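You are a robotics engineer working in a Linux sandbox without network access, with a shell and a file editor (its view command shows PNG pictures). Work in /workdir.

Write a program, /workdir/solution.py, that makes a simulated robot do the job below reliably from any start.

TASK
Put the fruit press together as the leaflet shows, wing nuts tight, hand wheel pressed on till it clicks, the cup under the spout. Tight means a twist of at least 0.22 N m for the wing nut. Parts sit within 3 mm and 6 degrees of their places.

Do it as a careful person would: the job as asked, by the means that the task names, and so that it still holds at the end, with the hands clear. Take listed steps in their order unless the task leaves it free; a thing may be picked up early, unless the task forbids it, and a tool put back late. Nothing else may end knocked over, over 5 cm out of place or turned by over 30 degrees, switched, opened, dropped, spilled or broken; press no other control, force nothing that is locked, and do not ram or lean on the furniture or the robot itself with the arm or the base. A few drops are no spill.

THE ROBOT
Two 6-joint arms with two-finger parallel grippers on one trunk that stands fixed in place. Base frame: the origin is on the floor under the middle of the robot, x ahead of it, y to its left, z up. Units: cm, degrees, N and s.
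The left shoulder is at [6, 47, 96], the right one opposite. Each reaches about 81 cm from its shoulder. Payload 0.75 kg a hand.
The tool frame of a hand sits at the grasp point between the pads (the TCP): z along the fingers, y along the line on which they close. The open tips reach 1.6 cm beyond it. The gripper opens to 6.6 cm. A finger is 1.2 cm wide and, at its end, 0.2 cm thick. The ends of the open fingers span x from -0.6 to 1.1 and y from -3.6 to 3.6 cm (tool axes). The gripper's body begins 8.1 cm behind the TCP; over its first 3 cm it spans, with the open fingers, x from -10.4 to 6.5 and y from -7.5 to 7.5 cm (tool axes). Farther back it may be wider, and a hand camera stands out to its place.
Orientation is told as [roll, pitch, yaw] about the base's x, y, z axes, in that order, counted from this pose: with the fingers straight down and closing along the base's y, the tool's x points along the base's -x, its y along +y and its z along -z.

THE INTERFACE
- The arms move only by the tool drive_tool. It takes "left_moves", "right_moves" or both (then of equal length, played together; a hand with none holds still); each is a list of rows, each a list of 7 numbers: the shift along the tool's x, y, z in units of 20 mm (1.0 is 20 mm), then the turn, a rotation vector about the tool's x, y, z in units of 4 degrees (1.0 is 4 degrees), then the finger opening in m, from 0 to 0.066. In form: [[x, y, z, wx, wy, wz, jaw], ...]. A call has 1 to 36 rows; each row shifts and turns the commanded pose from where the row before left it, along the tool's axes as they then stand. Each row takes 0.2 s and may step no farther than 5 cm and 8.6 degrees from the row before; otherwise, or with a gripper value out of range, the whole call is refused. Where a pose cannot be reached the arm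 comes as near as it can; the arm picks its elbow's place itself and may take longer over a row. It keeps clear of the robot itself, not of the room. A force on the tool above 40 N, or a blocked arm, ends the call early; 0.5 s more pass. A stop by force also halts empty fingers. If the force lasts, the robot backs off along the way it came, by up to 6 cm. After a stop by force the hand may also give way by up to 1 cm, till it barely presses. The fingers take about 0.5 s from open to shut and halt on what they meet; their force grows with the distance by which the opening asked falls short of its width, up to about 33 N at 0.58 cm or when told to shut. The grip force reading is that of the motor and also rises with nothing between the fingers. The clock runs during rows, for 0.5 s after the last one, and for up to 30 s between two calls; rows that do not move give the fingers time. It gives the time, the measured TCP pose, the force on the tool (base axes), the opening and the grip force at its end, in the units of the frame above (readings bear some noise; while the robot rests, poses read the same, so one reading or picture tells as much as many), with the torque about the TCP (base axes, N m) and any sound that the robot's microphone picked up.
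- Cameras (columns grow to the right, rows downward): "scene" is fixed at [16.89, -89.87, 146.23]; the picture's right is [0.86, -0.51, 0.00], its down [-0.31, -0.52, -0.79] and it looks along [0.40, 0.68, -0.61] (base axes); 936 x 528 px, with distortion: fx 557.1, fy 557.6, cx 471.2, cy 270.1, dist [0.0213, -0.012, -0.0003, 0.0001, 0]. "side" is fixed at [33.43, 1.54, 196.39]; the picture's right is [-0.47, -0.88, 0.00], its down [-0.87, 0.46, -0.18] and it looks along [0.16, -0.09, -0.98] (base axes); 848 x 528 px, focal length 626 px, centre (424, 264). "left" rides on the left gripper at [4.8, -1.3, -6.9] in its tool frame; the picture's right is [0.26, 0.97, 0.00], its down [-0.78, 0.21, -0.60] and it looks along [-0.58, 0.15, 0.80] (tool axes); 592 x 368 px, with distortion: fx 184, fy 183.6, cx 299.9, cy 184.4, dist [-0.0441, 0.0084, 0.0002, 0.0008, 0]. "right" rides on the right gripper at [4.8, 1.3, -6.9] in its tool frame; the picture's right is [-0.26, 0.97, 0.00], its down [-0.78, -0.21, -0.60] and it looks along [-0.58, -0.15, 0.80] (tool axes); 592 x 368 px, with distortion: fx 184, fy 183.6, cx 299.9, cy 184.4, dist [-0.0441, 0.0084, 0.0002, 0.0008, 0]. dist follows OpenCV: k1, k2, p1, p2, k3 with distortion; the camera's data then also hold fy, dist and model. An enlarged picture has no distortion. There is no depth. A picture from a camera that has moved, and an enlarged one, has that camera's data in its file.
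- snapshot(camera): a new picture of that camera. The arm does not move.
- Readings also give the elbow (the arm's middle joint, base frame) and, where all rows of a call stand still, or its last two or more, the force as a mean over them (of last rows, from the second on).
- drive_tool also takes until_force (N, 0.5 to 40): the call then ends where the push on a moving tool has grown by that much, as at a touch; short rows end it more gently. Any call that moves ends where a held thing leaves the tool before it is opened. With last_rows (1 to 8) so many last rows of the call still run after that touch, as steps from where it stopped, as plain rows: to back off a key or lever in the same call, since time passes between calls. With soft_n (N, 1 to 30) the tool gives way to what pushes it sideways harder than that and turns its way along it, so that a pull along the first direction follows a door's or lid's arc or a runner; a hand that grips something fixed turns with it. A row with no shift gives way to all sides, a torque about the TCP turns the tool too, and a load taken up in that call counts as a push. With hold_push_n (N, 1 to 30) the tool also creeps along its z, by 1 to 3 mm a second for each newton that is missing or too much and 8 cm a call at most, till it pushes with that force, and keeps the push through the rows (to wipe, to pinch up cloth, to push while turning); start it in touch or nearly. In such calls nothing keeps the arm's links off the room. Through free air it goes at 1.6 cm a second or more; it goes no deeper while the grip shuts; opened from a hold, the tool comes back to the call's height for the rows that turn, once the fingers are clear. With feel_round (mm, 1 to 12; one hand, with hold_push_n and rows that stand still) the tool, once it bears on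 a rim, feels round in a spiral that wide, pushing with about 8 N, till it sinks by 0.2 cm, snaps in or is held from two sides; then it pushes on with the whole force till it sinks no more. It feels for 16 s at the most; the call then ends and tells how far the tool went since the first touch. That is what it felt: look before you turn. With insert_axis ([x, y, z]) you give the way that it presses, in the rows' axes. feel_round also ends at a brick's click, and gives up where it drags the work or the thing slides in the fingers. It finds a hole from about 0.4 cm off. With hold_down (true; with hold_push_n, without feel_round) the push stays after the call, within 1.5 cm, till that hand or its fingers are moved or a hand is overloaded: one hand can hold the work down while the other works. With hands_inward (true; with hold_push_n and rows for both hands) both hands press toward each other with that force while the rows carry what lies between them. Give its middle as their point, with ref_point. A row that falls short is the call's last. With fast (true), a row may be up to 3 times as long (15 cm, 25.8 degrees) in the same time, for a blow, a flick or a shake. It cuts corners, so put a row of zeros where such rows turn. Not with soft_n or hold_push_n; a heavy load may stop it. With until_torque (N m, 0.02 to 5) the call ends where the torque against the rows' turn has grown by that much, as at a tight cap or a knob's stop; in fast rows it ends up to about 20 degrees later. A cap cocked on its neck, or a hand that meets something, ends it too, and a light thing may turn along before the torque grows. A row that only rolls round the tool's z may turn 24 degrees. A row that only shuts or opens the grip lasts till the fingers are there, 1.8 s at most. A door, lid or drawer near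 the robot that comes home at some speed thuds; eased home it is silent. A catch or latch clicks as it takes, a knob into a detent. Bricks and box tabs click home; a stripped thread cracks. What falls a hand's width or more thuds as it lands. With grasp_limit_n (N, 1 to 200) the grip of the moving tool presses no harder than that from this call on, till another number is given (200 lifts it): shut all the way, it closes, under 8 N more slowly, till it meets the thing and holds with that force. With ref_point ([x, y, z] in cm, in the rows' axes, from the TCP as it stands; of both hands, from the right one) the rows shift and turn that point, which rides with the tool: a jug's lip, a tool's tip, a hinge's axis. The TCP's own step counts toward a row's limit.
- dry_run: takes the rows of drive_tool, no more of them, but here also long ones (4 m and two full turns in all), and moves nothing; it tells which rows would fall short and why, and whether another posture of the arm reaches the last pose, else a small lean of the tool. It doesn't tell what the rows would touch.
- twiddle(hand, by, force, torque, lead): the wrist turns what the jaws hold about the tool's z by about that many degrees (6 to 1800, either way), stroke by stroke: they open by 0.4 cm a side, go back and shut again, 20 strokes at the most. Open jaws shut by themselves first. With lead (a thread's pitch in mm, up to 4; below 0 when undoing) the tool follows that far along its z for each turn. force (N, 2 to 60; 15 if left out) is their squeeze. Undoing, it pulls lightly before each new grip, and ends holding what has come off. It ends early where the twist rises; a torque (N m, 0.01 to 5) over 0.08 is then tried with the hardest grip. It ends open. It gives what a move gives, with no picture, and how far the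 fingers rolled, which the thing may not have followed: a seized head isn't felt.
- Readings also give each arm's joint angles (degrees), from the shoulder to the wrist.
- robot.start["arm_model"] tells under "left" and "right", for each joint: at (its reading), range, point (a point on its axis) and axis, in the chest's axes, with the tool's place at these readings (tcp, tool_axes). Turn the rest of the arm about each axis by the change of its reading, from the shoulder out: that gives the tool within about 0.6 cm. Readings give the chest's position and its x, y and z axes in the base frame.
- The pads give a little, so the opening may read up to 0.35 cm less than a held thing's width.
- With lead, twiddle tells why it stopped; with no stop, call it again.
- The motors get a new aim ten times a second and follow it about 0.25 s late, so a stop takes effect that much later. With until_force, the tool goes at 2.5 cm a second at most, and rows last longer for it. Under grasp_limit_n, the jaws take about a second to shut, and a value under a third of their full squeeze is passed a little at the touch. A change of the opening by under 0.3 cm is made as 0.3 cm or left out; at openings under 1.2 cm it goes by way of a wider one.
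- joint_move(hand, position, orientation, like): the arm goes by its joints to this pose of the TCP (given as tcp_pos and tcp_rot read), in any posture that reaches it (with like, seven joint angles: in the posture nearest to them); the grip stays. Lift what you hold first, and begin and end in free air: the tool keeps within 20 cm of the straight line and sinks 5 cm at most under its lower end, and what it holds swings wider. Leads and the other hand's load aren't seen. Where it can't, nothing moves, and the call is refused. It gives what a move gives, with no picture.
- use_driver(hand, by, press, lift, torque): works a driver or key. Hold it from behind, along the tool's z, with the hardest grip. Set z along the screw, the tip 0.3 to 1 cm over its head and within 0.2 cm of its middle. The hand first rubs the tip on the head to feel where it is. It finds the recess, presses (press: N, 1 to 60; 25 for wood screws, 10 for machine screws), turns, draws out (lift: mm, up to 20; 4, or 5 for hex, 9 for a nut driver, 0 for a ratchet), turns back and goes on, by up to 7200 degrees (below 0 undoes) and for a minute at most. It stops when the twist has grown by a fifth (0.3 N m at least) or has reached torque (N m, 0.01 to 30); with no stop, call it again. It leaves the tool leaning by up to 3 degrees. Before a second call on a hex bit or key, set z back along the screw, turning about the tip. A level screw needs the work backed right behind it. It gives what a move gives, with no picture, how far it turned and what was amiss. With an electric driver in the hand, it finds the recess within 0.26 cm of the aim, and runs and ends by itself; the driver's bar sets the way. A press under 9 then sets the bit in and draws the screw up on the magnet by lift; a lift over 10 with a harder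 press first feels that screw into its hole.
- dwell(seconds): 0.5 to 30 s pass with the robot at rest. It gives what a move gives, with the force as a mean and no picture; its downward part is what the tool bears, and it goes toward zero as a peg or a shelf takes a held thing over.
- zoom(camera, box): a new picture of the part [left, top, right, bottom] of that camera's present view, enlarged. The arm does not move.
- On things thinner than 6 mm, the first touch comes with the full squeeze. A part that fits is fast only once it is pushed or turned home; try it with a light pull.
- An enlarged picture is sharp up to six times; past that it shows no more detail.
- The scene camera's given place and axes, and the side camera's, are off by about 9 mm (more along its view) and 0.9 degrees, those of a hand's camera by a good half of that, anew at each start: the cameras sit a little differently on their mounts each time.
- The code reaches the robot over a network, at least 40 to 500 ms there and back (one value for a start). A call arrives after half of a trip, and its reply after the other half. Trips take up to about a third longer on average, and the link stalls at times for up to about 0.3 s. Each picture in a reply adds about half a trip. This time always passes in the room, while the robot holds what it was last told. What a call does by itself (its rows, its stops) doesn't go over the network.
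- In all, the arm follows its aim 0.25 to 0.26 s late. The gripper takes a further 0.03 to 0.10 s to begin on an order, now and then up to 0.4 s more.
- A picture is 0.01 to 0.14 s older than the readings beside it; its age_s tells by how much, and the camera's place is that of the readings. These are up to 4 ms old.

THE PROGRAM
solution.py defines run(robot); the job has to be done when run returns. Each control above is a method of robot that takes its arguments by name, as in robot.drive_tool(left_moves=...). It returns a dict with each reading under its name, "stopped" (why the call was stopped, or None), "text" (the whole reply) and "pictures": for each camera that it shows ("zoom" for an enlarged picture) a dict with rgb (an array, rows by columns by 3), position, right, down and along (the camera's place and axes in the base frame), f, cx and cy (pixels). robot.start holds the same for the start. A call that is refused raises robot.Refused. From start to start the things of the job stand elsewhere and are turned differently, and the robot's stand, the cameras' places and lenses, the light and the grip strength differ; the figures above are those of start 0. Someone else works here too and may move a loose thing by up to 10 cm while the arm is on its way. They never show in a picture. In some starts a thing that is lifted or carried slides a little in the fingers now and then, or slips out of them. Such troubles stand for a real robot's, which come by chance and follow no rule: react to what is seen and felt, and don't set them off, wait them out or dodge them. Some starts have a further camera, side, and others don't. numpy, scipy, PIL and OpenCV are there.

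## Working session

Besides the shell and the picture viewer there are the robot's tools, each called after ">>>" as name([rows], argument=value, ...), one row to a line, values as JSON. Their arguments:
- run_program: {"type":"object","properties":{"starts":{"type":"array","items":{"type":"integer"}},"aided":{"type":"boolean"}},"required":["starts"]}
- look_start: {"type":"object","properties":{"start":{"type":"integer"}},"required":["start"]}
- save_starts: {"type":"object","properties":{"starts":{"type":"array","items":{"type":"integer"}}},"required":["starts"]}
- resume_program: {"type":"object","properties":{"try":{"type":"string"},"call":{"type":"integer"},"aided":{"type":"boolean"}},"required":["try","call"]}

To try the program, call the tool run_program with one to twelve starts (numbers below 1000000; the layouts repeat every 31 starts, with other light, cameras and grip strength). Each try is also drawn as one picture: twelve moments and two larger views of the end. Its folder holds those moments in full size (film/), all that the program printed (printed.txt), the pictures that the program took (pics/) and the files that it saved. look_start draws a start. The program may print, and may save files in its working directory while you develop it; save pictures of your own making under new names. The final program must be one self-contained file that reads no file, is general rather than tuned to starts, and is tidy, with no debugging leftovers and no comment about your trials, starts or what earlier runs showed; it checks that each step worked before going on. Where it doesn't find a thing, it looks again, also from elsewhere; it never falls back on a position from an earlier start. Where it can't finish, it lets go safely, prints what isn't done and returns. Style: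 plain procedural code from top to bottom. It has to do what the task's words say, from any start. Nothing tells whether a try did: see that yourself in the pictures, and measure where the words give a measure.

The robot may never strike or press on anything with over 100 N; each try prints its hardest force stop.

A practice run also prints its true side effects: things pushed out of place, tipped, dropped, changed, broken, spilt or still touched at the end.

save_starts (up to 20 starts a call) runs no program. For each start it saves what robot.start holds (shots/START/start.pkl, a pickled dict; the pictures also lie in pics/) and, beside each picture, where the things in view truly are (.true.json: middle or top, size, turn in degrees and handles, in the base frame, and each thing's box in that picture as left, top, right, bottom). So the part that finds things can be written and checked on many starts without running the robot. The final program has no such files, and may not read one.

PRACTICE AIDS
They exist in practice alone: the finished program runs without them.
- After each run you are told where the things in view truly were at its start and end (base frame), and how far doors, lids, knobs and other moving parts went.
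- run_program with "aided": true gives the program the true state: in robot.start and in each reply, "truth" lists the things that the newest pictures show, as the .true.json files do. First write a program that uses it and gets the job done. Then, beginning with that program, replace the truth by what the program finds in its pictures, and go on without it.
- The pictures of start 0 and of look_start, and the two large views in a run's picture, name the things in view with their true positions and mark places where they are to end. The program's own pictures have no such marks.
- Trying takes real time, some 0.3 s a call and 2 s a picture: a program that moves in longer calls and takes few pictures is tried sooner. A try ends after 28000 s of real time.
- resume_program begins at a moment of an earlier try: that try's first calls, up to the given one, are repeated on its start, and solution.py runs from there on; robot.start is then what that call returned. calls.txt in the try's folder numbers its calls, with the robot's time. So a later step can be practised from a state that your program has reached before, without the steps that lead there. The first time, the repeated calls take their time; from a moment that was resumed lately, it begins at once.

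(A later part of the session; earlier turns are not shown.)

```bash
cd /workdir/dev; wc -l src/*.py; cat cfg.py; cat lg.py; cat rd.sh; ls ../runs | tail -15
```

```text
    96 src/a_math.py
   160 src/b_solids.py
    68 src/c_kinematics.py
   111 src/d_parts.py
   138 src/e_state.py
   151 src/f_vision.py
   101 src/g_search.py
   483 src/h_plan.py
   199 src/i_motion.py
   204 src/j_look.py
   310 src/k_handle.py
   139 src/l_fasten.py
   154 src/m_job.py
  2314 total

# usage: lg.py run from to [maxchars]  : condensed log between call numbers
import sys,glob,re
d=sorted(glob.glob('/workdir/runs/*'+sys.argv[1]))[-1];a,b=(int(sys.argv[2]),int(sys.argv[3])) if len(sys.argv)>3 else (0,99999)
brief=len(sys.argv)<=3;out=[];last=None
for l in open(d+'/log.txt').read().split('\n'):
    m=re.match(r'\[(\d+)\]',l)
    if not m: 
        if l.strip(): out.append(l[:200])
        continue
    if not a<=int(m[1])<=b or ' search ' in l and 'S' not in sys.argv: continue
    if brief and not re.search('SAY|MOVE|LOSE|LOCATE|TEXT|REFUSED|END|Trace|ASIDE',l): continue
    l=re.sub(r'\(the readings are.*|; the commanded pose.*| open [\d. ]+$|trying again: ','',l);l=re.sub(r'\[ +','[',re.sub(' +',' ',l))
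    if l==last: continue
    last=l;out.append(l[:190])
print(d,*out,sep='\n')
#!/bin/bash
# usage: rd.sh run from to
d=$(ls -d /workdir/runs/*$1 | tail -1); awk -v a=$2 -v b=$3 '$1>=a && $1<=b' $d/readings.txt | tr -d ',' | cut -c1-190
051_start78
051_start81
051_start83
051_start85
052_start124
052_start131
052_start136
052_start137
052_start138
052_start140
052_start141
052_start143
052_start150
052_start162
052_start174
```

```bash
cd /workdir/dev; cat src/k_handle.py
```

```text
# ---------------------------------------------------------------- taking and setting parts

SLIDING = np.array([0.15, 0.02, 0.15, 0.4, 3, 0.4])
SHIFTING = np.array([0.5, 0.5, 0.1, 1, 1, 6])
SETTLING = np.array([0.1, 0.1, 0.1, 2, 2, 4])
SURE_ENOUGH, TO_TABLE = 0.06, 0.4


def near(arm, T, way, posture):
    travel(arm, joints_for(arm, shifted(T, way), posture))
    rest(arm)


def settle(arm, goal, point, way, tolerance):
    """Come along way until the point (in the tool's frame) lies where the tool pose goal puts it; tells what is missing."""
    for attempt in range(5):
        run_up(arm, goal, way)
        miss = gap(tool_pose(arm) @ at(*point), goal @ at(*point))
        if attempt and -miss[:3] @ unit(way) > 0.7:
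            break
        learn(arm, 0.85 * miss, apply(goal, point))
        if norm(miss[:3]) < tolerance:
            break
    return norm(miss[:3])


def grasp_pose(move):
    return place(move.thing) @ move.thing.kind.alike[move.take.index] @ move.grip.T


def look_at_fingers(arm, thing, play, landmarks=()):
    """Measure a thing at or between the fingers, with the fixed cameras if the hand's own does not show it."""
    points = np.vstack([outline(thing.kind, place(thing)), ball(tool_pose(arm)[:3, 3], 2.5)])
    seen = look(thing, [arm.fingers, *landmarks], points, [arm.camera], play)
    second = seen or look(thing, [arm.fingers, *landmarks], points, fixed_cameras(), play)
    return seen if second is None else second


def in_groove(stave, rack):
    """A stave in a rack has gone wherever the rack went; it may have slid along the groove or lean across it."""
    T = inverse(place(rack)) @ place(stave)
    way_up = min(STAVE.alike, key=lambda S: norm(rotvec((T @ S)[:3, :3])))
    foot = T @ way_up
    doubt(rack, [0.2, 0.2, 0, 0, 0, 1])
    tie(stave, rack, pose(turns(0, rotvec(foot[:3, :3])[0]), foot[:3, 3] * X + Z * RACK_FLOOR) @ way_up, [0.3, 0.06, 0.03, 3, 0.5, 1])


def hold(arm, thing, grip):
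    """The jaws have shut: the thing now lies between the pads, squared to them."""
    T = inverse(tool_pose(arm)) @ place(thing)
    slip = inverse(grip) @ inverse(T)
    reseat(thing, pose(rot(rotvec(slip[:3, :3]) * [1, 0, 1]), slip[:3, 3] * Y) @ T, np.zeros(6), arm)
    doubt(thing, [0.15, 0.06, 0.15, 1.5, 3, 1.5])
    arm.held, arm.width, thing.seated = thing, arm.opening, False


def let_go(move, T, sigma=SETTLING):
    """Leave the held part, which will then have that pose, and draw the hand back."""
    arm, thing = move.arm, move.thing
    if move.put.spot.rim or thing.kind is not CUP:
        rest(arm)
    for daring in (0, 0.5):
        out = way_out(arm, true_joints(arm), move.grip, hindrances(arm), scenery(shapes_of([thing])), daring=daring)
        if out.cost < np.inf:
            break
    reseat(thing, T, sigma)
    arm.held, arm.jaw = None, out.opening
    drive(arm, [arm.aim] * 3)
    run_back(arm, out.way)


def run_back(arm, way):
    glide(arm, shifted(tool_pose(arm), way))
    rest(arm)


def grasp(move):
    arm, thing, way = move.arm, move.thing, move.take.way
    planned, racks = place(thing), [rack for rack in [move.take.spot.anchor] if rack.kind is RACK]
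    for rack in racks:
        in_groove(thing, rack)
    set_jaws(arm, move.take.opening)
    near(arm, grasp_pose(move), way, move.take.q)
    for share in (0.6, 0):
        if look_at_fingers(arm, thing, SHIFTING * [1, 1, 1, 2, 2, 0.1] if racks else SHIFTING, racks) is False:
            lose(thing)
            raise Setback(f'the {thing.kind.name} is not where it was')
        if norm(gap(planned, place(thing)) * [1, 1, 1, 0.2, 0.2, 0.1]) > 2.5:
            raise Setback(f'the {thing.kind.name} has shifted')
        glide(arm, *[shifted(grasp_pose(move), way * part) for part in ((1, 0.75) if share else (0.2,))])
        if settle(arm, shifted(grasp_pose(move), way * share), np.zeros(3), way * 0.15, 0.3 if share else 0.2) > 0.7:
            run_back(arm, way * (1 - share))
            doubt(thing, SHIFTING)
            raise Setback(f'the fingers did not get round the {thing.kind.name}')
    if thing.kind is NUT:
        glide(arm, shifted(grasp_pose(move), -Z * TO_TABLE))
        drive(arm, [arm.aim + bracing(arm, arm.q, -Z * 1.5)] * 2)
        shut(arm)
    else:
        set_jaws(arm, 0, grasp_limit_n=200)
    if abs(arm.opening - move.grip.width + 0.15) > 0.4:
        set_jaws(arm, move.take.opening)
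        run_back(arm, way)
        lose(thing)
        raise Setback(f'the fingers missed the {thing.kind.name}')
    hold(arm, thing, thing.kind.alike[move.take.index] @ move.grip.T)
    arm.errand = move


def draw_out(move, path):
    """Lift the held part by these shifts; if it sticks, leave it where it is."""
    arm, start, before = move.arm, tool_pose(move.arm), place(move.thing)
    stopped = drive(arm, aims_for(arm, postures_to(arm, [shifted(start, shift) for shift in path], 0.5)), True)['stopped']
    if stopped or tool_pose(arm)[2, 3] - start[2, 3] < min(path[-1][2] - 1.6, 1.0):
        with suppress(Setback):
            glide(arm, start)
        let_go(move, before, 2.5 * SETTLING)
        raise Setback(f'the {move.thing.kind.name} sticks')


def goal_of(move, shift=0.0, home=False):
    """Where the part is to be let go, or to come to rest, as things are now known."""
    where = move.put.spot
    T = (where.homes if home else where.places)[move.put.index] @ inverse(move.thing.kind.alike[move.take.index])
    return shifted(place(where.anchor) @ inverse(where.origin) @ T, shift)


def entry_of(move):
    """How far over its goal the part meets the rim."""
    return move.put.spot.rim - (goal_of(move) - goal_of(move, home=True))[2, 3]


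def tool_for(move, shift=0.0):
    return goal_of(move, shift) @ inverse(own_pose(move.thing))


def foot_of(move):
    """The middle of the held part's underside, in the tool's frame."""
    return apply(own_pose(move.thing) @ move.thing.kind.alike[move.take.index], np.zeros(3))


def miss_of(move):
    """The shift from the held part's foot to its goal."""
    return apply(tool_for(move), foot_of(move)) - apply(tool_pose(move.arm), foot_of(move))


def mouth_of(move):
    return apply(tool_for(move, Z * entry_of(move)), foot_of(move))


def widest_doubt(move):
    """The standard deviation of the held part's foot against its spot, as a vector the way it is greatest."""
    J = (sway(move.thing, mouth_of(move)) - sway(move.put.spot.anchor, mouth_of(move)))[:3] * [[1], [1], [0.6]]
    values, vectors = np.linalg.eigh(J @ world.P @ J.T)
    return vectors[:, -1] * np.sqrt(values[-1])


def look_at_seat(move, cameras):
    thing, anchor = move.thing, move.put.spot.anchor
    marks = [anchor] if anchor.kind is RACK else [world.base] + [t for t in world.things if t.kind is YOKE and t.seated]
    return look(thing, marks, np.vstack([outline(thing.kind, place(thing)), ball(mouth_of(move), 4)]), cameras, 3 * SLIDING)


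def take_aim(move, wary):
    """Measure the part against its seat. The other hand's camera helps, from the sides where doubt is left."""
    helper = other_arm(move.arm)
    rest(move.arm)
    doubt(move.thing, SLIDING / 2)
    look_at_seat(move, [camera for camera in world.cameras if camera is not helper.camera or not parked(helper)])
    for limit in (0 if wary else SURE_ENOUGH, SURE_ENOUGH):
        if norm(widest_doubt(move)) > limit and watch(helper, ball(mouth_of(move) + Z, 1.5), move.thing, unit(widest_doubt(move))):
            look_at_seat(move, [helper.camera])


def peck(move, scatter):
    """Dab the part at the rim, righting the aim each time, until it dips in."""
    arm, entry = move.arm, entry_of(move)
    depth = 0.6 if entry else 0.3
    for k in range(5 if scatter else 3):
        aside = scatter * np.array([np.cos(2.5 * k), np.sin(2.5 * k), 0]) * (k > 0)
        run_up(arm, tool_for(move, Z * (entry - depth) + aside), Z * (depth + 0.6))
        miss = miss_of(move)
        if -miss[2] < entry - 0.25 or entry < 0.5 and norm(miss[:2] + aside[:2]) < 0.08:
            return True
        learn(arm, np.r_[0.8 * (miss + aside)[:2], np.zeros(4)], apply(tool_pose(arm), foot_of(move)))
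    return False


def lower(move):
    """Take the part down until it stands or sticks; tells whether it may be let go there."""
    entry = entry_of(move)
    for depth in np.unique([1.2, entry + 0.4, entry + 1.0, entry + 1.6]):
        glide(move.arm, tool_for(move, Z * (entry - depth)))
        sunk = entry + miss_of(move)[2]
        if sunk < min(entry - 0.7, 0.55):
            return False
        if depth > entry and (move.put.spot.deep_enough or entry - 0.3) < sunk < depth - 0.15:
            return True
    return sunk > min(entry - 0.4, entry / 2)


def thread_in(move):
    """Bring the part from just over its rim down into its seat."""
    arm, where, entry = move.arm, move.put.spot, entry_of(move)
    way = 0.8 * unit(where.path[0])
    for attempt in range(5):
        with suppress(Bump):
            settle(arm, tool_for(move, Z * (entry + 0.6)), foot_of(move), way, 0.3)
            take_aim(move, attempt % 2)
            settle(arm, tool_for(move, Z * (entry + 0.4)), foot_of(move), way, 0.15)
            if peck(move, 0.05 * attempt * bool(entry)) and (not entry or lower(move)) and (not where.finish or where.finish(move)):
                return
        draw_out(move, [Z * (entry + 0.8 + miss_of(move)[2])])
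    raise Setback(f'the {move.thing.kind.name} did not go in')


def present_grip(move):
    """The grip as it has turned out."""
    T = inverse(own_pose(move.thing) @ move.thing.kind.alike[move.take.index])
    return Record(T=T, width=move.arm.opening + 0.12, opening=move.grip.opening + move.arm.opening + 0.12 - move.grip.width, cost=0.0)


def deliver(move, exact):
    """Carry the held part to its spot and leave it there."""
    arm, thing, where = move.arm, move.thing, move.put.spot
    for attempt in range(3):
        stance = stance_at(thing, where, arm, present_grip(move))
        move.put = move.put if stance is NO_WAY else stance
        near(arm, tool_for(move), where.path[-1] + Z, move.put.q)
        doubt(thing, SLIDING)
        look_at_seat(move, [arm.camera])
        q = joints_for(arm, tool_for(move), move.put.q)
        if excess(arm, q) < 1 and room_left(arm, q, arm.opening, hindrances(arm), where.daring) > -0.1 + 0.2 * (attempt == 0):
            break
    else:
        raise Setback(f'the {thing.kind.name} sits badly in the fingers')
    glide(arm, *[tool_for(move, shift) for shift in [where.path[-1] + Z, *where.path[::-1]] if norm(shift) > entry_of(move) + 0.9])
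    if exact or where.rim:
        thread_in(move)
    else:
        settle(arm, tool_for(move, Z * 0.6), foot_of(move), Z * 0.8, 0.25)
        if where.finish:
            return where.finish(move)
        lower(move)
    let_go(move, place(thing) if abs(wrap(lean(goal_of(move)), 180)) > 6 else goal_of(move, home=True))


def carry(move, exact):
    """Make the move. A part that is already on its way into the spot is only pushed on."""
    park(other_arm(move.arm))
    grasp(move)
    miss, turn = miss_of(move), gap(tool_pose(move.arm), tool_for(move))[3:]
    if norm(miss[:2]) < 0.5 and norm(turn) < 20 and -miss[2] < entry_of(move) - 0.5 and not move.put.spot.finish and lower(move):
        return let_go(move, goal_of(move, home=True))
    draw_out(move, move.take.spot.path)
    look_at_fingers(move.arm, move.thing, 3 * SLIDING)
    deliver(move, exact)


def shove(move):
    arm, thing, way = move.arm, move.thing, move.take.way
    start = place(thing) @ move.grip.T
    park(other_arm(arm))
    set_jaws(arm, move.take.opening)
    near(arm, start, way, move.take.q)
    look_at_fingers(arm, thing, SHIFTING)
    start = shifted(start, apply(place(thing), thing.kind.middle) - apply(move.take.spot.places[0], thing.kind.middle))
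    glide(arm, shifted(start, way), shifted(start, way * 0.2))
    settle(arm, start, np.zeros(3), way * 0.15, 0.25)
    glide(arm, shifted(start, move.take.spot.path[-1]), start, pace=0.25)
    run_back(arm, way)


def rake(thing, shift, move):
    """Sweep the thing along the table with the held stave, and put the stave back."""
    glide(move.arm, tool_for(move), tool_for(move, shift), tool_for(move, 0.8 * shift), tool_for(move, 0.8 * shift + 3 * Z), pace=0.3)
    reseat(thing, shifted(place(thing), 0.8 * shift), STANDING)
    lose(thing)
    put_aside(move.arm)


def put_aside(arm):
    """Put what the hand holds back where it stood, or on a free place of the table."""
    errand = arm.errand
    if norm(miss_of(errand)[:2]) < 1 and -miss_of(errand)[2] < entry_of(errand) + 0.5:
        draw_out(errand, [Z * (entry_of(errand) + 1.5 + miss_of(errand)[2])])
    move = Record(thing=arm.held, arm=arm, grip=present_grip(errand), cost=0.0, take=errand.take)
    source = errand.take.spot
    back = [source] if source.anchor.kind is RACK and source is not errand.put.spot else []
    arm.errand = move
    for stop in chain(back, islice(free_places(move.thing, [[move]]), 80)):
        move.put = stance_at(move.thing, stop, arm, move.grip)
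        if move.put is not NO_WAY:
            return deliver(move, False)
    move.put = errand.put
    raise Setback(f'there is no place to put down the {move.thing.kind.name}')


def inspect(thing, play, closely=False):
    """Look at a thing that has been let go, from elsewhere too if it does not show. It is lost if it is not there."""
    points, marks = outline(thing.kind, place(thing), 1.6), [world.base]
    seen = None if closely else look(thing, marks, points, world.cameras, play)
    for arm in free_arms(points[0]):
        if not seen and watch(arm, points[::5], thing, unit(world.random.normal(size=3)) * closely):
            seen = look(thing, marks, points, world.cameras if closely else [arm.camera], play)
    if seen is False:
        lose(thing)
        raise Setback(f'the {thing.kind.name} is not where it was put')
```

```bash
cd /workdir/dev; cat src/h_plan.py
```

```text
# ---------------------------------------------------------------- choosing grips and ways

PARK = np.array([0.0, -40, 110, 0, 70, 0])
NEUTRAL = np.array([0.0, 0, 90, 0, 0, 0])
REACHES = np.array([1.2, 1.2, 0.9, 0.4, 0.5, 0.2])
PAD_X_OFFSET = 0.38
TIGHT, ROOMY, LEAST_SPARE = 0.12, 1.8, 0.5
NO_WAY = Record(cost=np.inf)


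def grips(point, width, tilts, azimuth=0.0, depth=0.8, cost=0.0, spare=1.4, floor=-9.0, frame=np.eye(4), up=np.zeros(3)):
    """Tool poses in a part's frame that close along its y (turned by azimuth), with the camera below or above.
    They may be meant for a part that lies with the direction up on top."""
    found = []
    for tilt in tilts:
        for side in (0, 180):
            R = turns(2, azimuth) @ turns(1, 180 - tilt) @ turns(2, side)
            T = pose(R, point - R @ [PAD_X_OFFSET, 0, depth])
            short = floor - apply(T, [(-0.11, 0, 1.6), (0.85, 0, 1.6)])[:, 2].min()
            T = shifted(T, R[:, 2] * short / R[2, 2]) if short > 0 else T
            found.append(Record(T=frame @ T, width=width, opening=min(width + spare, 6.6), cost=cost + abs(tilt) / 45, up=up))
    return found


TILTS = (0, 12, 24, 33, 42, 50, 58, 66, 74, 82, 90)
ROUND = [at(yaw=a) for a in range(0, 360, 12)]
HALVES = [at(), at(yaw=180)]
STRAINER.alike, STRAINER.grips = ROUND, grips([0, 0, 2.25], 1.58, TILTS[:9], depth=0.9, spare=2)
HOOP.alike, HOOP.grips = ROUND, grips([0, 5.68, 0.7], 1.84, range(-56, 57, 8), depth=1.05, floor=0.35)
WHEEL.alike = [at(yaw=a) for a in range(0, 360, 90)]
WHEEL.grips = [g for a in range(0, 90, 10) for g in grips([0, 0, 1.9], 2.6, TILTS[:8], a, 1.0, spare=2)]
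CUP.alike = ROUND
CUP.grips = grips([0, 0, 2.2], 5.2, TILTS[2:9], depth=0.9) + grips([0, 2.55, 3.3], 0.3, range(-66, 67, 6), depth=1.0, cost=7, spare=1.6)
SLEEVE.alike = ROUND + [at(z=SLEEVE_LENGTH) @ pose(turns(0, 180)) @ T for T in ROUND]
SLEEVE.grips = (grips([0, 0, 4.8], 2.0, TILTS, depth=0.7, spare=2) +
                [g for a in (0, 4, 8) for g in grips([0, 0, 5.6], 2.0, range(30, 58, 3), a, 1.25, 4)] +
                grips([0, -1.8, 1.0], 2.0, range(0, 49, 8), 90, 1.0, 3, 2, floor=0.3, frame=inverse(SLEEVE.rests[1])))
YOKE.alike = HALVES
YOKE.grips = [g for a in range(0, 180, 15) for g in grips([0, 0, 7.8], 1.26, TILTS[4:], a, 0.7, spare=2.4) +
              grips([0, 0, 10.0], 0.94, TILTS[-2:], a, 0.9, 2, 2.4)]
STAVE.alike = HALVES + [at(z=STAVE_LENGTH) @ pose(turns(0, 180)) @ T for T in HALVES]
STAVE.grips = (grips([0, 0, 7.8], 1.0, TILTS, depth=0.6) + grips([-0.8, 0, 8.3], 1.0, TILTS[1:], depth=1.0, cost=1) +
               grips([0, 0, 8.0], 2.8, TILTS, 90, 0.9, 0.5, 1.2) + grips([0, 0, 8.5], 2.8, TILTS[2:], 90, 1.2, 1.2, 1.2) +
               grips([-1.05, 0, 8.4], 1.0, TILTS[3:], depth=1.2, cost=2.5) +
               [g for skew in (-27, -19, 19, 27) for g in grips([0, 0, 8.4], 2.85, TILTS[6:], 90 + skew, 1.15, 9 + abs(skew) / 7, 1.2)] +
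               grips([0, -3.4, 0.5], 2.8, range(0, 49, 8), 90, 1.3, 3, floor=0.25, frame=inverse(STAVE.rests[1])))
NUT.alike = HALVES
LEANS = (0, 10, -10, 20, -20, 28, -28, 35, -35, 40, -40, 45, -45, 50, -50)
NUT.square_grips = (grips([0, -0.55, 0.84], 3.6, LEANS, 90, 0, 0, 1.2, 0.25, inverse(FLAT), Y) +
                    grips([0, -0.2, 0.66], 3.6, LEANS, 90, 0, 0, 1.2, 0.25, inverse(PRONE), PRONE[2, :3]) +
                    [g for side in (1, -1) for g in grips([0, -0.55, 0.84], 3.6, LEANS, 90, 0, 0, 1, 0.78, inverse(FLAT @ at(yaw=8 * side)),
                                                          (FLAT @ at(yaw=20 * side))[2, :3])])
NUT.grips = NUT.square_grips + [g for skew, x, y in ((10, 0, -0.55), (20, 0, -0.55), (30, -0.4, -0.15), (40, -0.4, -0.15)) for side in (1, -1)
                                for g in grips([x * side, y, 0.84], 3.6, LEANS, 90 + skew * side, 0, 1 + skew / 9, 1.4, 0.25, inverse(FLAT), Y)]
NUT.grips += grips([0, 0.35, 0.84], 1.3, LEANS, 0, 0, 4, 1.8, 0.25, inverse(FLAT), Y)


def spot(places, path, costs=0.0, **traits):
    """Where a part stands or is to stand: poses that will do, the shifts that lead out of there and any swings made there."""
    places = np.array(places)
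    usual = dict(homes=places, rim=0.0, deep_enough=None, anchor=world.base, arms=world.arms, grips=None, company=[], daring=0.0, finish=None, swings=[])
    where = Record(places=places, path=np.array(path, float), costs=costs + np.zeros(len(places)), known={}, **{**usual, **traits})
    where.origin = place(where.anchor)
    return where


def slide_out(way):
    return [Z * 0.45 + way / 2, Z * 0.45 + way, Z * 2.5 + way * 1.15]


def way_up(kind, T):
    """Shifts that lift a part off the table: straight up, or first out from under the press."""
    press, outward = scenery(shapes_of([world.base])), unit((apply(T, kind.middle) - place(world.base)[:3, 3]) * [1, 1, 0])
    paths = [[Z * 1.2, Z * 3.2], slide_out(outward * 2.6), slide_out(outward * 4.5)]
    free = [clearance([(kind, shifted(T, path[-1] + Z * z)) for z in (0, 1, 2)], press, 0.3) > 0.2 for path in paths]
    return paths[np.argmax(free)]


def resting_spot(kind, T, company=(), daring=0.0):
    racks = [rack for rack in world.things if rack.kind is RACK and distance(RACK, apply(inverse(place(rack)), [apply(T, kind.middle) - Z * 4.3]))[0] < 0.7]
    traits = dict(anchor=racks[0], rim=RACK_DEPTH, deep_enough=0.85) if racks and kind is STAVE else {}
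    path = way_up(kind, T) if T[2, 3] < TABLE + 4 else [Z * 1.2, Z * 3.2]
    return spot([T @ S for S in kind.alike], path, company=list(company), daring=daring, **traits)


def room():
    T = at(*place(world.base)[:2, 3], TABLE)
    return [(TABLE_TOP, T), (WALL, T), (TRUNK, np.eye(4))]


def strain(arm, q):
    """How awkward postures are; infinite for those that the arm can't take."""
    _, shoulder, elbow, roll, bend, twist = np.moveaxis(q - world.x[arm.error], -1, 0)
    cost = ((np.maximum(45 - elbow, 0) / 9) ** 2 + np.maximum(28 - np.abs(bend), 0) / 8 + (roll / 100) ** 2 +
            (twist / 130) ** 2 + np.maximum(bend - 105, 0) / 8 + np.maximum(shoulder - 65, 0) / 2)
    return np.where((excess(arm, q) == 0) & (np.abs(bend) > 7), cost, np.inf)


def joints_for(arm, T, near=NEUTRAL):
    return backward(arm, shifted(T, -world.x[arm.stand]), near)


def tool_at(arm, q):
    return shifted(forward(arm, q), world.x[arm.stand])


def room_left(arm, q, opening, others, daring=0.0):
    """The clearance of the fingers, or that of the rest of the arm less what it needs on top."""
    shapes = arm_shapes(arm, q, opening)
    if abs(q[4]) > 70 and clearance(shapes[2:3], scenery(shapes[4:5]), 1.0) < 0.5:
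        return -1.0
    least = clearance(shapes[:1], others, 1.0 - daring, -daring)
    return daring + (clearance(shapes[1:5], others, least + 0.5, -daring) - 0.5 if least > -daring else least)


def reaches(where, arm, grip):
    """Tool poses, postures and their costs for each of the spot's poses."""
    key = arm, grip
    if key not in where.known:
        tools = where.places @ grip.T
        Q = joints_for(arm, tools)
        costs = where.costs + strain(arm, Q)
        out = Q
        for motion in [at(*where.path[-1]), *where.swings] if costs.min() < np.inf else []:
            last, out = out, joints_for(arm, motion @ tools, out)
            costs = np.maximum(costs, where.costs + (np.maximum(45 - out[:, 2], 0) / 9) ** 2)
            costs[(excess(arm, out) > 0) | (np.abs(out - last).max(1) > 80) | (out[:, 4] * np.sign(Q[:, 4]) < LEAP)] = np.inf
        where.known[key] = tools, Q, costs
    return where.known[key]


def squeeze_cost(room):
    return 3 * (1 - room) ** 2 + 10 * max(0.45 - room, 0) if room > TIGHT else np.inf


def try_stance(thing, where, arm, grip, k):
    """What it costs the arm to have that grip on the thing in the spot's k-th pose, and how it gets away."""
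    if 'others' not in where.known:
        where.known['others'] = scenery(shapes_of([t for t in world.things if t is not thing and not t.hand]) + room() + where.company)
    others, (tool, q, cost) = where.known['others'], [column[k] for column in reaches(where, arm, grip)]
    least = room_left(arm, q, grip.width, others, where.daring)
    for motion in [at(*shift) for shift in where.path] + where.swings:
        if least > TIGHT:
            least = min(least, room_left(arm, joints_for(arm, motion @ tool, q), grip.width, others, where.daring))
    if least <= TIGHT:
        return NO_WAY
    stance = way_out(arm, q, grip, others, scenery([(thing.kind, where.places[k])]), least, where.daring)
    return Record(cost=cost + stance.cost, q=q, index=k, way=stance.way, opening=stance.opening, spot=where)


def stance_at(thing, where, arm, grip, limit=np.inf):
    """The best posture, at a cost under the limit, in which the arm has that grip on the thing at the spot."""
    costs, best = reaches(where, arm, grip)[2], NO_WAY
    for k in np.argsort(costs)[:72]:
        if costs[k] >= min(best.cost, limit) - 0.3:
            break
        key = arm, grip, k
        if key not in where.known:
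            where.known[key] = try_stance(thing, where, arm, grip, k)
        if where.known[key].cost < min(best.cost - 0.2, limit):
            best = where.known[key]
    return best


def way_out(arm, q, grip, others, own, least=1.0, daring=0.0):
    """The best opening and way for the hand to draw back from its own part, past the others."""
    T = tool_at(arm, q)
    best = Record(cost=np.inf, way=-4.5 * T[:3, 2], opening=grip.width + LEAST_SPARE)
    for opening, extra in ((grip.opening, 0), (grip.width + LEAST_SPARE, 1.5)):
        most = min(least, room_left(arm, q, opening, others, daring)) if extra + squeeze_cost(least) < best.cost else 0
        for way in (-T[:3, 2], unit(Z - T[:3, 2]), Z) if most > daring or extra else ():
            if extra + squeeze_cost(most) > best.cost - 0.3:
                break
            back = joints_for(arm, shifted(T, np.outer([0.7, 1.5, 3, 4.5], way)), q)
            tight = most if excess(arm, back).max() <= excess(arm, q) and np.abs(back - q).max() < 35 else 0
            for posture in back:
                if tight > TIGHT:
                    tight = min(tight, room_left(arm, posture, opening, others, daring) + 0.05, room_left(arm, posture, opening, own, daring) + 0.25)
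            if extra + squeeze_cost(tight) < best.cost - 0.1:
                best = Record(cost=extra + squeeze_cost(tight), way=way * 4.5, opening=opening)
    return best


def choices(thing, spots, limit=np.inf, count=1, arms=None):
    """The best few pairs of arm and grip that serve at all of the spots, best first."""
    every = spots[0].grips or thing.kind.grips
    suited = [grip for grip in every if (spots[-1].places[:, 2, :3] @ grip.up).max() > 0.98]
    pairs = [([reaches(where, arm, grip)[2].min() for where in spots], arm, grip) for arm in arms or spots[0].arms for grip in suited or every]
    found = []
    for bounds, arm, grip in sorted(pairs, key=lambda pair: sum(pair[0]) + pair[2].cost):
        cost, stances = sum(bounds) + grip.cost, []
        if cost >= limit:
            break
        for where, bound in zip(spots, bounds):
            if cost < limit:
                stances.append(stance_at(thing, where, arm, grip, limit - cost + bound))
                cost += stances[-1].cost - bound
        if cost < limit:
            found.append(Record(cost=cost, thing=thing, arm=arm, grip=grip, put=stances[0], take=stances[-1]))
            found.sort(key=lambda move: move.cost)
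            limit = found[count - 1].cost - 0.4 if len(found) >= count else limit
    return found[:count]


def best_move(thing, spots, limit=np.inf):
    """The move from the last of the spots to the first."""
    return (choices(thing, spots, limit) or [NO_WAY])[0]


def free_places(thing, wishes, company=()):
    """Empty places on the table for the thing, sorted by how well one of the moves in each list of wishes serves there."""
    kind, press = thing.kind, place(world.base)[:3, 3]
    grid = np.array([(x, y, TABLE) for x in np.arange(press[0] - 21.5, press[0] + 16, 2) for y in np.arange(-44, 45, 2)])
    shapes = shapes_of([t for t in world.things if t is not thing and not t.hand]) + list(company)
    space = np.min([distance(m, apply(inverse(T), grid + Z * z)) for m, T in shapes for z in (0.3, 2.5, 6)], 0)
    space = np.minimum(space - min(np.abs(np.r_[kind.low[:2], kind.high[:2]])), grid[:, 0] - press[0] + 23)
    grid, space = grid[space > 1.1], space[space > 1.1]
    yaws = [0] if len(kind.alike) >= len(ROUND) else range(0, 360 if kind is NUT else 180, 20)
    places = np.vstack([pose(turns(2, np.full(len(grid), yaw)), grid) for yaw in yaws]) @ kind.rests[0]
    costs = np.tile(8 / space, len(yaws))
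    for moves in wishes:
        tools = [places[:, None] @ np.array(kind.alike) @ move.grip.T for move in moves]
        costs = costs + np.min([move.cost + strain(move.arm, joints_for(move.arm, T)).min(1) for move, T in zip(moves, tools)], 0)
    others = scenery(shapes)
    while costs.min() < np.inf:
        T = places[costs.argmin()]
        costs[(norm(places[:, :3, 3] - T[:3, 3]) < 4.5) & (norm(places[:, :3, 0] - T[:3, 0]) < 0.4)] = np.inf
        if clearance([(kind, T)], others, 1.1) > 1.0:
            yield resting_spot(kind, T, company, 0.3 * (kind is NUT))


def relay(thing, source, target, puts, limit, company=()):
    """The cheapest pair of moves by way of a free place on the table, told as its first move at the cost of both."""
    best = NO_WAY
    takes = [move for arm in world.arms for move in choices(thing, [source], count=len(puts) + 1, arms=[arm])]
    for stop in islice(free_places(thing, [puts, takes], company), 12 if limit < np.inf else 60) if takes else []:
        second = best_move(thing, [target, stop], limit - 6)
        first = best_move(thing, [stop, source], limit - 5 - second.cost) if second is not NO_WAY else NO_WAY
        if first is not NO_WAY:
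            best = first
            best.cost = limit = first.cost + second.cost + 4
        if limit < puts[0].cost + 9:
            break
    return best


def next_move(things, target, daring=0.0):
    """The move that takes one of the things to the target, or else to a place on the table from where one does."""
    sources, best = [(thing, resting_spot(thing.kind, place(thing), daring=daring)) for thing in things], NO_WAY
    for thing, source in sources:
        best = min(best, best_move(thing, [target, source], best.cost), key=lambda move: move.cost)
    for count in (5, 40):
        if best is NO_WAY or count == 5 and best.cost > best_move(things[0], [target]).cost + 8:
            puts = choices(things[0], [target], count=count)
            for thing, source in sorted(sources, key=lambda s: best_move(s[0], s[1:]).cost)[:2] if puts else []:
                best = min(best, relay(thing, source, target, puts, best.cost), key=lambda move: move.cost)
    return best


def aside_move(thing, kept_free=()):
    """A move to a place on the table from where the part can be fetched when the press stands built round it."""
    target = thing.kind.seat()
    for count, daring in ((5, 0), (40, 0), (40, 0.25), (40, 0.5), (40, 0.75)):
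        source, puts = resting_spot(thing.kind, place(thing), daring=daring), choices(thing, [target], count=count)
        move = relay(thing, source, target, puts, np.inf, [(BUILT, place(world.base)), *kept_free]) if puts else NO_WAY
        if move is not NO_WAY:
            break
    return move


def shoving_move(thing, point, shift):
    """The move by which the shut fingertips push that point of the thing through the shift."""
    T, ray = place(thing), point - np.outer(np.arange(0, 14, 0.1), unit(shift))
    behind = ray[np.nonzero(distance(thing.kind, apply(inverse(T), ray)) < 0.8)[0].max()]
    pokes = [g for a in range(0, 360, 6) for g in grips(behind, 0, TILTS, a, 1.5, spare=0, floor=TABLE + 0.3, frame=inverse(T))]
    return best_move(thing, [spot([T], np.outer([0.5, 1], shift + 0.7 * unit(shift)), grips=pokes, daring=0.2)])


def within_grasp(thing, T, limit=np.inf):
    """Whether the fingers could get round the thing at that pose, with only the press in their way."""
    where = resting_spot(thing.kind, T, daring=0.5)
    where.known['others'] = scenery(shapes_of([world.base]) + room())
    return best_move(thing, [where], limit) is not NO_WAY


def raking_move(thing):
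    """A move in which the foot of a stave sweeps the thing along the table, to where it can be grasped."""
    T, best = place(thing), NO_WAY
    others, own = scenery(shapes_of([t for t in world.things if t is not thing])), scenery(shapes_of([thing]))
    for yaw in range(0, 360, 15):
        behind = at(*apply(T, thing.kind.middle)[:2], TABLE, yaw) @ at(y=-thing.kind.radius - 1.3)
        shift = behind[:3, 1] * 7.5

        def slides(kind, start):
            return clearance([(kind, shifted(start, shift * share)) for share in (0, 0.3, 0.6, 1)], others, 0.5) > 0.3

        if slides(thing.kind, shifted(T, shift / 7)) and within_grasp(thing, shifted(T, shift * 0.8), 8):
            places = [behind @ pose(turns(0, -ahead) @ turns(1, aside)) @ S for ahead in (0, 15, 30, 45) for aside in range(-30, 31, 10) for S in HALVES]
            places = [shifted(S, Z * (TABLE + 0.3 - apply(S, STAVE.skin)[:, 2].min())) for S in places]
            places = [S for S in places if slides(STAVE, S) and clearance([(STAVE, S)], own, 0.5) > 0.2]
            if places:
                target = spot(places, [Z * 1.5, Z * 3], np.array([6 * abs(S[2, 0]) for S in places]), swings=[at(*shift / 2), at(*shift)],
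                              finish=partial(rake, thing, shift))
                for stave in loose(STAVE):
                    best = min(best, best_move(stave, [target, resting_spot(STAVE, place(stave))], best.cost), key=lambda move: move.cost)
    return best


def small_parts():
    return [thing for thing in world.things if thing.kind in (SLEEVE, NUT, WHEEL, CUP) and not thing.seated]


def rescuing_move(kind):
    """A move that takes a part which is needed later from where the growing press would shut it in."""
    for thing in small_parts() if kind in (STRAINER, STAVE) else []:
        if norm(gap(place(thing), place(world.base))[:2]) < 25:
            later = best_move(thing, [resting_spot(thing.kind, place(thing), [(BUILT, place(world.base))])])
            if later.cost > 7 and later.cost >= best_move(thing, [resting_spot(thing.kind, place(thing))]).cost + 3:
                move = aside_move(thing) if within_grasp(thing, place(thing)) else raking_move(thing)
                if move is not NO_WAY:
                    return move
    return NO_WAY


def clearing_move(things, seat_for):
    """A move that takes away another part which leaves the things no room."""
    places = [place(things[0])[:3, 3], place(world.base)[:3, 3] * [1, 0, 1] - X * 16]
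    for other in sorted(set(small_parts()) - set(things), key=lambda other: norm(place(other)[:3, 3] - places).min())[:5]:
        world.things.remove(other)
        wish = next_move(things, seat_for())
        world.things.append(other)
        if wish is not NO_WAY:
            move = aside_move(other, [(ELBOW_ROOM, at(*stance.spot.places[0][:2, 3], TABLE)) for stance in (wish.take, wish.put)])
            if move is not NO_WAY:
                return move
    return NO_WAY


def moving_shapes(arm, q):
    shapes = arm_shapes(arm, q, arm.opening)
    return shapes[:5] + ([(arm.held.kind, tool_at(arm, q) @ own_pose(arm.held))] if arm.held else [])


def hindrances(arm):
    other = world.arms[arm is world.arms[0]]
    return scenery(shapes_of([t for t in world.things if t is not arm.held]) + room() +
                   arm_shapes(other, true_joints(other), other.opening))


def raised(arm, q, height):
    """The posture with the tool at least that high, drawn in as far as the arm's length calls for."""
    T = tool_at(arm, q)
    T[2, 3] = max(T[2, 3], height)
    wrist = T[:3, 3] - T[:3, 2] * HAND - arm.shoulder
    too_far = norm(wrist[:2]) - np.sqrt(max(58.5 ** 2 - wrist[2] ** 2, 100))
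    T[:2, 3] -= unit(wrist[:2]) * max(too_far, 0)
    return np.clip(joints_for(arm, T, q), LOWEST + world.x[arm.error], HIGHEST + world.x[arm.error])


def open_air(arm, start, others):
    """The nearest posture well clear of everything that the tool can go to in a straight line."""
    T, least = tool_at(arm, start), clearance(moving_shapes(arm, start), others, ROOMY)
    inward = unit((arm.shoulder - T[:3, 3]) * [1, 1, 0])
    ways = [Z, -T[:3, 2], Z - T[:3, 2], 3 * Z + inward, Z + inward] + [apply(at(yaw=a), inward + Z / 2) for a in range(0, 360, 40)]
    best, cost = start, 12 * (ROOMY - least)
    for way in ways:
        q, worst = start, least
        for length in np.arange(1.0, min(cost, 14)):
            last, q = q, joints_for(arm, shifted(T, unit(way) * length), q)
            room = clearance(moving_shapes(arm, q), others, ROOMY)
            worst = min(worst, room)
            if excess(arm, q) > excess(arm, last) or np.abs(q - last).max() > 25 or worst < min(least - 0.15, 0.5):
                break
            if length + 12 * (ROOMY - room) + 8 * (least - worst) < cost:
                best, cost = q, length + 12 * (ROOMY - room) + 8 * (least - worst)
    return best


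def joint_path(a, b, steps):
    """Postures from a to b. Where the wrist passes through straight the forearm can't be steered, so it stops rolling."""
    shares = np.linspace(0, 1, steps + 1)
    path = a + np.outer(shares, b - a)
    if a[4] * b[4] < 0:
        free = np.cumsum(np.r_[0, 0.02 + np.clip(np.abs(path[1:, 4] + path[:-1, 4]) / 16 - 1, 0, 1)])
        lag = (shares - free / free[-1]) * (b[3] - a[3])
        path += np.outer(lag, [0, 0, 0, -1, 0, 1])
    return path


def route(arm, start, goal, others):
    """Postures that lead from start to goal clear of everything: straight, over the top, or found by trial."""
    ends = [(tool_at(arm, q)[:3, 3], clearance(moving_shapes(arm, q), others, 2.0)) for q in (start, goal)]
    leeway = max(0.5, excess(arm, start), excess(arm, goal)) + 0.01

    def passable(a, b, margin):
        steps = 2 + int(np.abs(b - a) @ REACHES / 2.5)
        if min(abs(a[4]), abs(b[4])) < 10 and abs(b[3] - a[3]) > 30 + 2 * abs(b[4] - a[4]) or a[4] * b[4] < 0 and abs(b[4] - a[4]) < 20 < abs(b[3] - a[3]):
            return False
        for q in joint_path(a, b, steps)[1:][world.random.permutation(steps)]:
            tcp = tool_at(arm, q)[:3, 3]
            need = min([margin] + [least - 0.4 + 0.06 * margin * norm(tcp - p) for p, least in ends])
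            if excess(arm, q) > leeway or clearance(moving_shapes(arm, q), others, margin) < need:
                return False
        return True

    for margin in (2.5, 1.5):
        for way in [[]] + [[raised(arm, start, z), raised(arm, goal, z)] for z in (88, 94, 100, 106, 112, 120)]:
            stops = [start] + way + [goal]
            if all(passable(a, b, margin) for a, b in zip(stops, stops[1:])):
                return [b for a, b in zip(stops, stops[1:]) if np.abs(b - a).max() > 0.01]
    trees = [[start]], [[goal]]
    for k in range(800):
        own, aim = trees[k % 2], (start + goal + PARK) / 3 + world.random.normal(size=6) * 35
        path = min(own, key=lambda path: np.abs(path[-1] - aim) @ REACHES)
        q = path[-1] + (aim - path[-1]) * min(world.random.uniform(3, 25) / (np.abs(aim - path[-1]) @ REACHES), 1)
        if passable(path[-1], q, 1.5):
            own.append(path + [q])
            rest = min(trees[1 - k % 2], key=lambda path: np.abs(path[-1] - q) @ REACHES)
            if passable(q, rest[-1], 1.5):
                left, stops = (own[-1] + rest[::-1])[::-1 if k % 2 else 1], []
                while len(left) > 1:
                    left = left[next(i for i in range(len(left) - 1, 0, -1) if i == 1 or passable(left[0], left[i], 1.5)):]
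                    stops.append(left[0])
                return stops
    raise Setback('there is no free way for the arm')


# ---------------------------------------------------------------- where the parts belong

def seat(home, alike, rim, path=None, askew=((0, 0, 0, 0, 0),), anchor=None, **traits):
    """The spot of a part whose home lies that far under a rim. Rows of askew hold a rise, a turn and their cost."""
    anchor = anchor or world.base
    home = place(anchor) @ home
    return spot([home @ pose(rot(row[1:4]), Z * row[0]) @ S for row in askew for S in alike], path or [Z * (rim + 0.6) / 2, Z * (rim + 0.6)],
                np.repeat([row[4] for row in askew], len(alike)), homes=[home @ S for _ in askew for S in alike], rim=rim, anchor=anchor, **traits)


def strainer_seat():
    return seat(at(z=TRAY_FLOOR), ROUND, POCKET_TOP - TRAY_FLOOR)


def hoop_seat():
    return seat(at(z=HOOP_HOME), ROUND, TRAY_FLOOR + STAVE_LENGTH - HOOP_HOME)


def sleeve_seat(side=1):
    return seat(at(0, side * POST_Y, COLUMN_TOP), ROUND, POST_TOP - COLUMN_TOP)


def yoke_seat():
    return seat(at(z=YOKE_HOME, yaw=90), HALVES, POST_TOP - YOKE_HOME - BEAM_LOW)


def cup_seat():
    return seat(at(PAD_X, 0, PAD_TOP), ROUND, 0, slide_out(-X * 2.6))


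def pocket_seat(k, company=()):
    """Where the hand lacks reach or room, the stave goes in only part of the way or leaning inward."""
    askew = [(up, -inward, y, yaw, cost + abs(y) + 1.7 * abs(yaw)) for y in (0, -3, 3) for yaw in (0, -3, 3)
             for up, inward, cost in ((0, 0, 0), (0, 4, 1), (0, -4, 2), (0.8, 0, 1.4), (0.8, 4, 2.4), (0.8, 8, 4.5), (1.05, 12, 7), (1.15, 15, 11))]
    return seat(pocket(k), HALVES, POCKET_TOP - TRAY_FLOOR, askew=askew, deep_enough=0.8,
                company=[(STAVE, place(world.base) @ pocket(j)) for j in company if j != k])


def pocket(k):
    return at(yaw=18 + 36 * k) @ at(POCKET_RADIUS, 0, TRAY_FLOOR, 90)


def pocket_order():
    """Far pockets come first, in the order in which their staves hinder each other least."""
    stave = Record(kind=STAVE)

    @lru_cache(maxsize=None)
    def effort(k, neighbours):
        return min(best_move(stave, [pocket_seat(k, neighbours)], 32).cost, 60) ** 2

    def total(order):
        return sum(effort(k, frozenset(order[:i]) & {(k + 1) % 10, (k - 1) % 10}) for i, k in enumerate(order))

    return min(permutations((0, 9, 1, 8)), key=total) + (2, 7, 3, 6, 4, 5)
```

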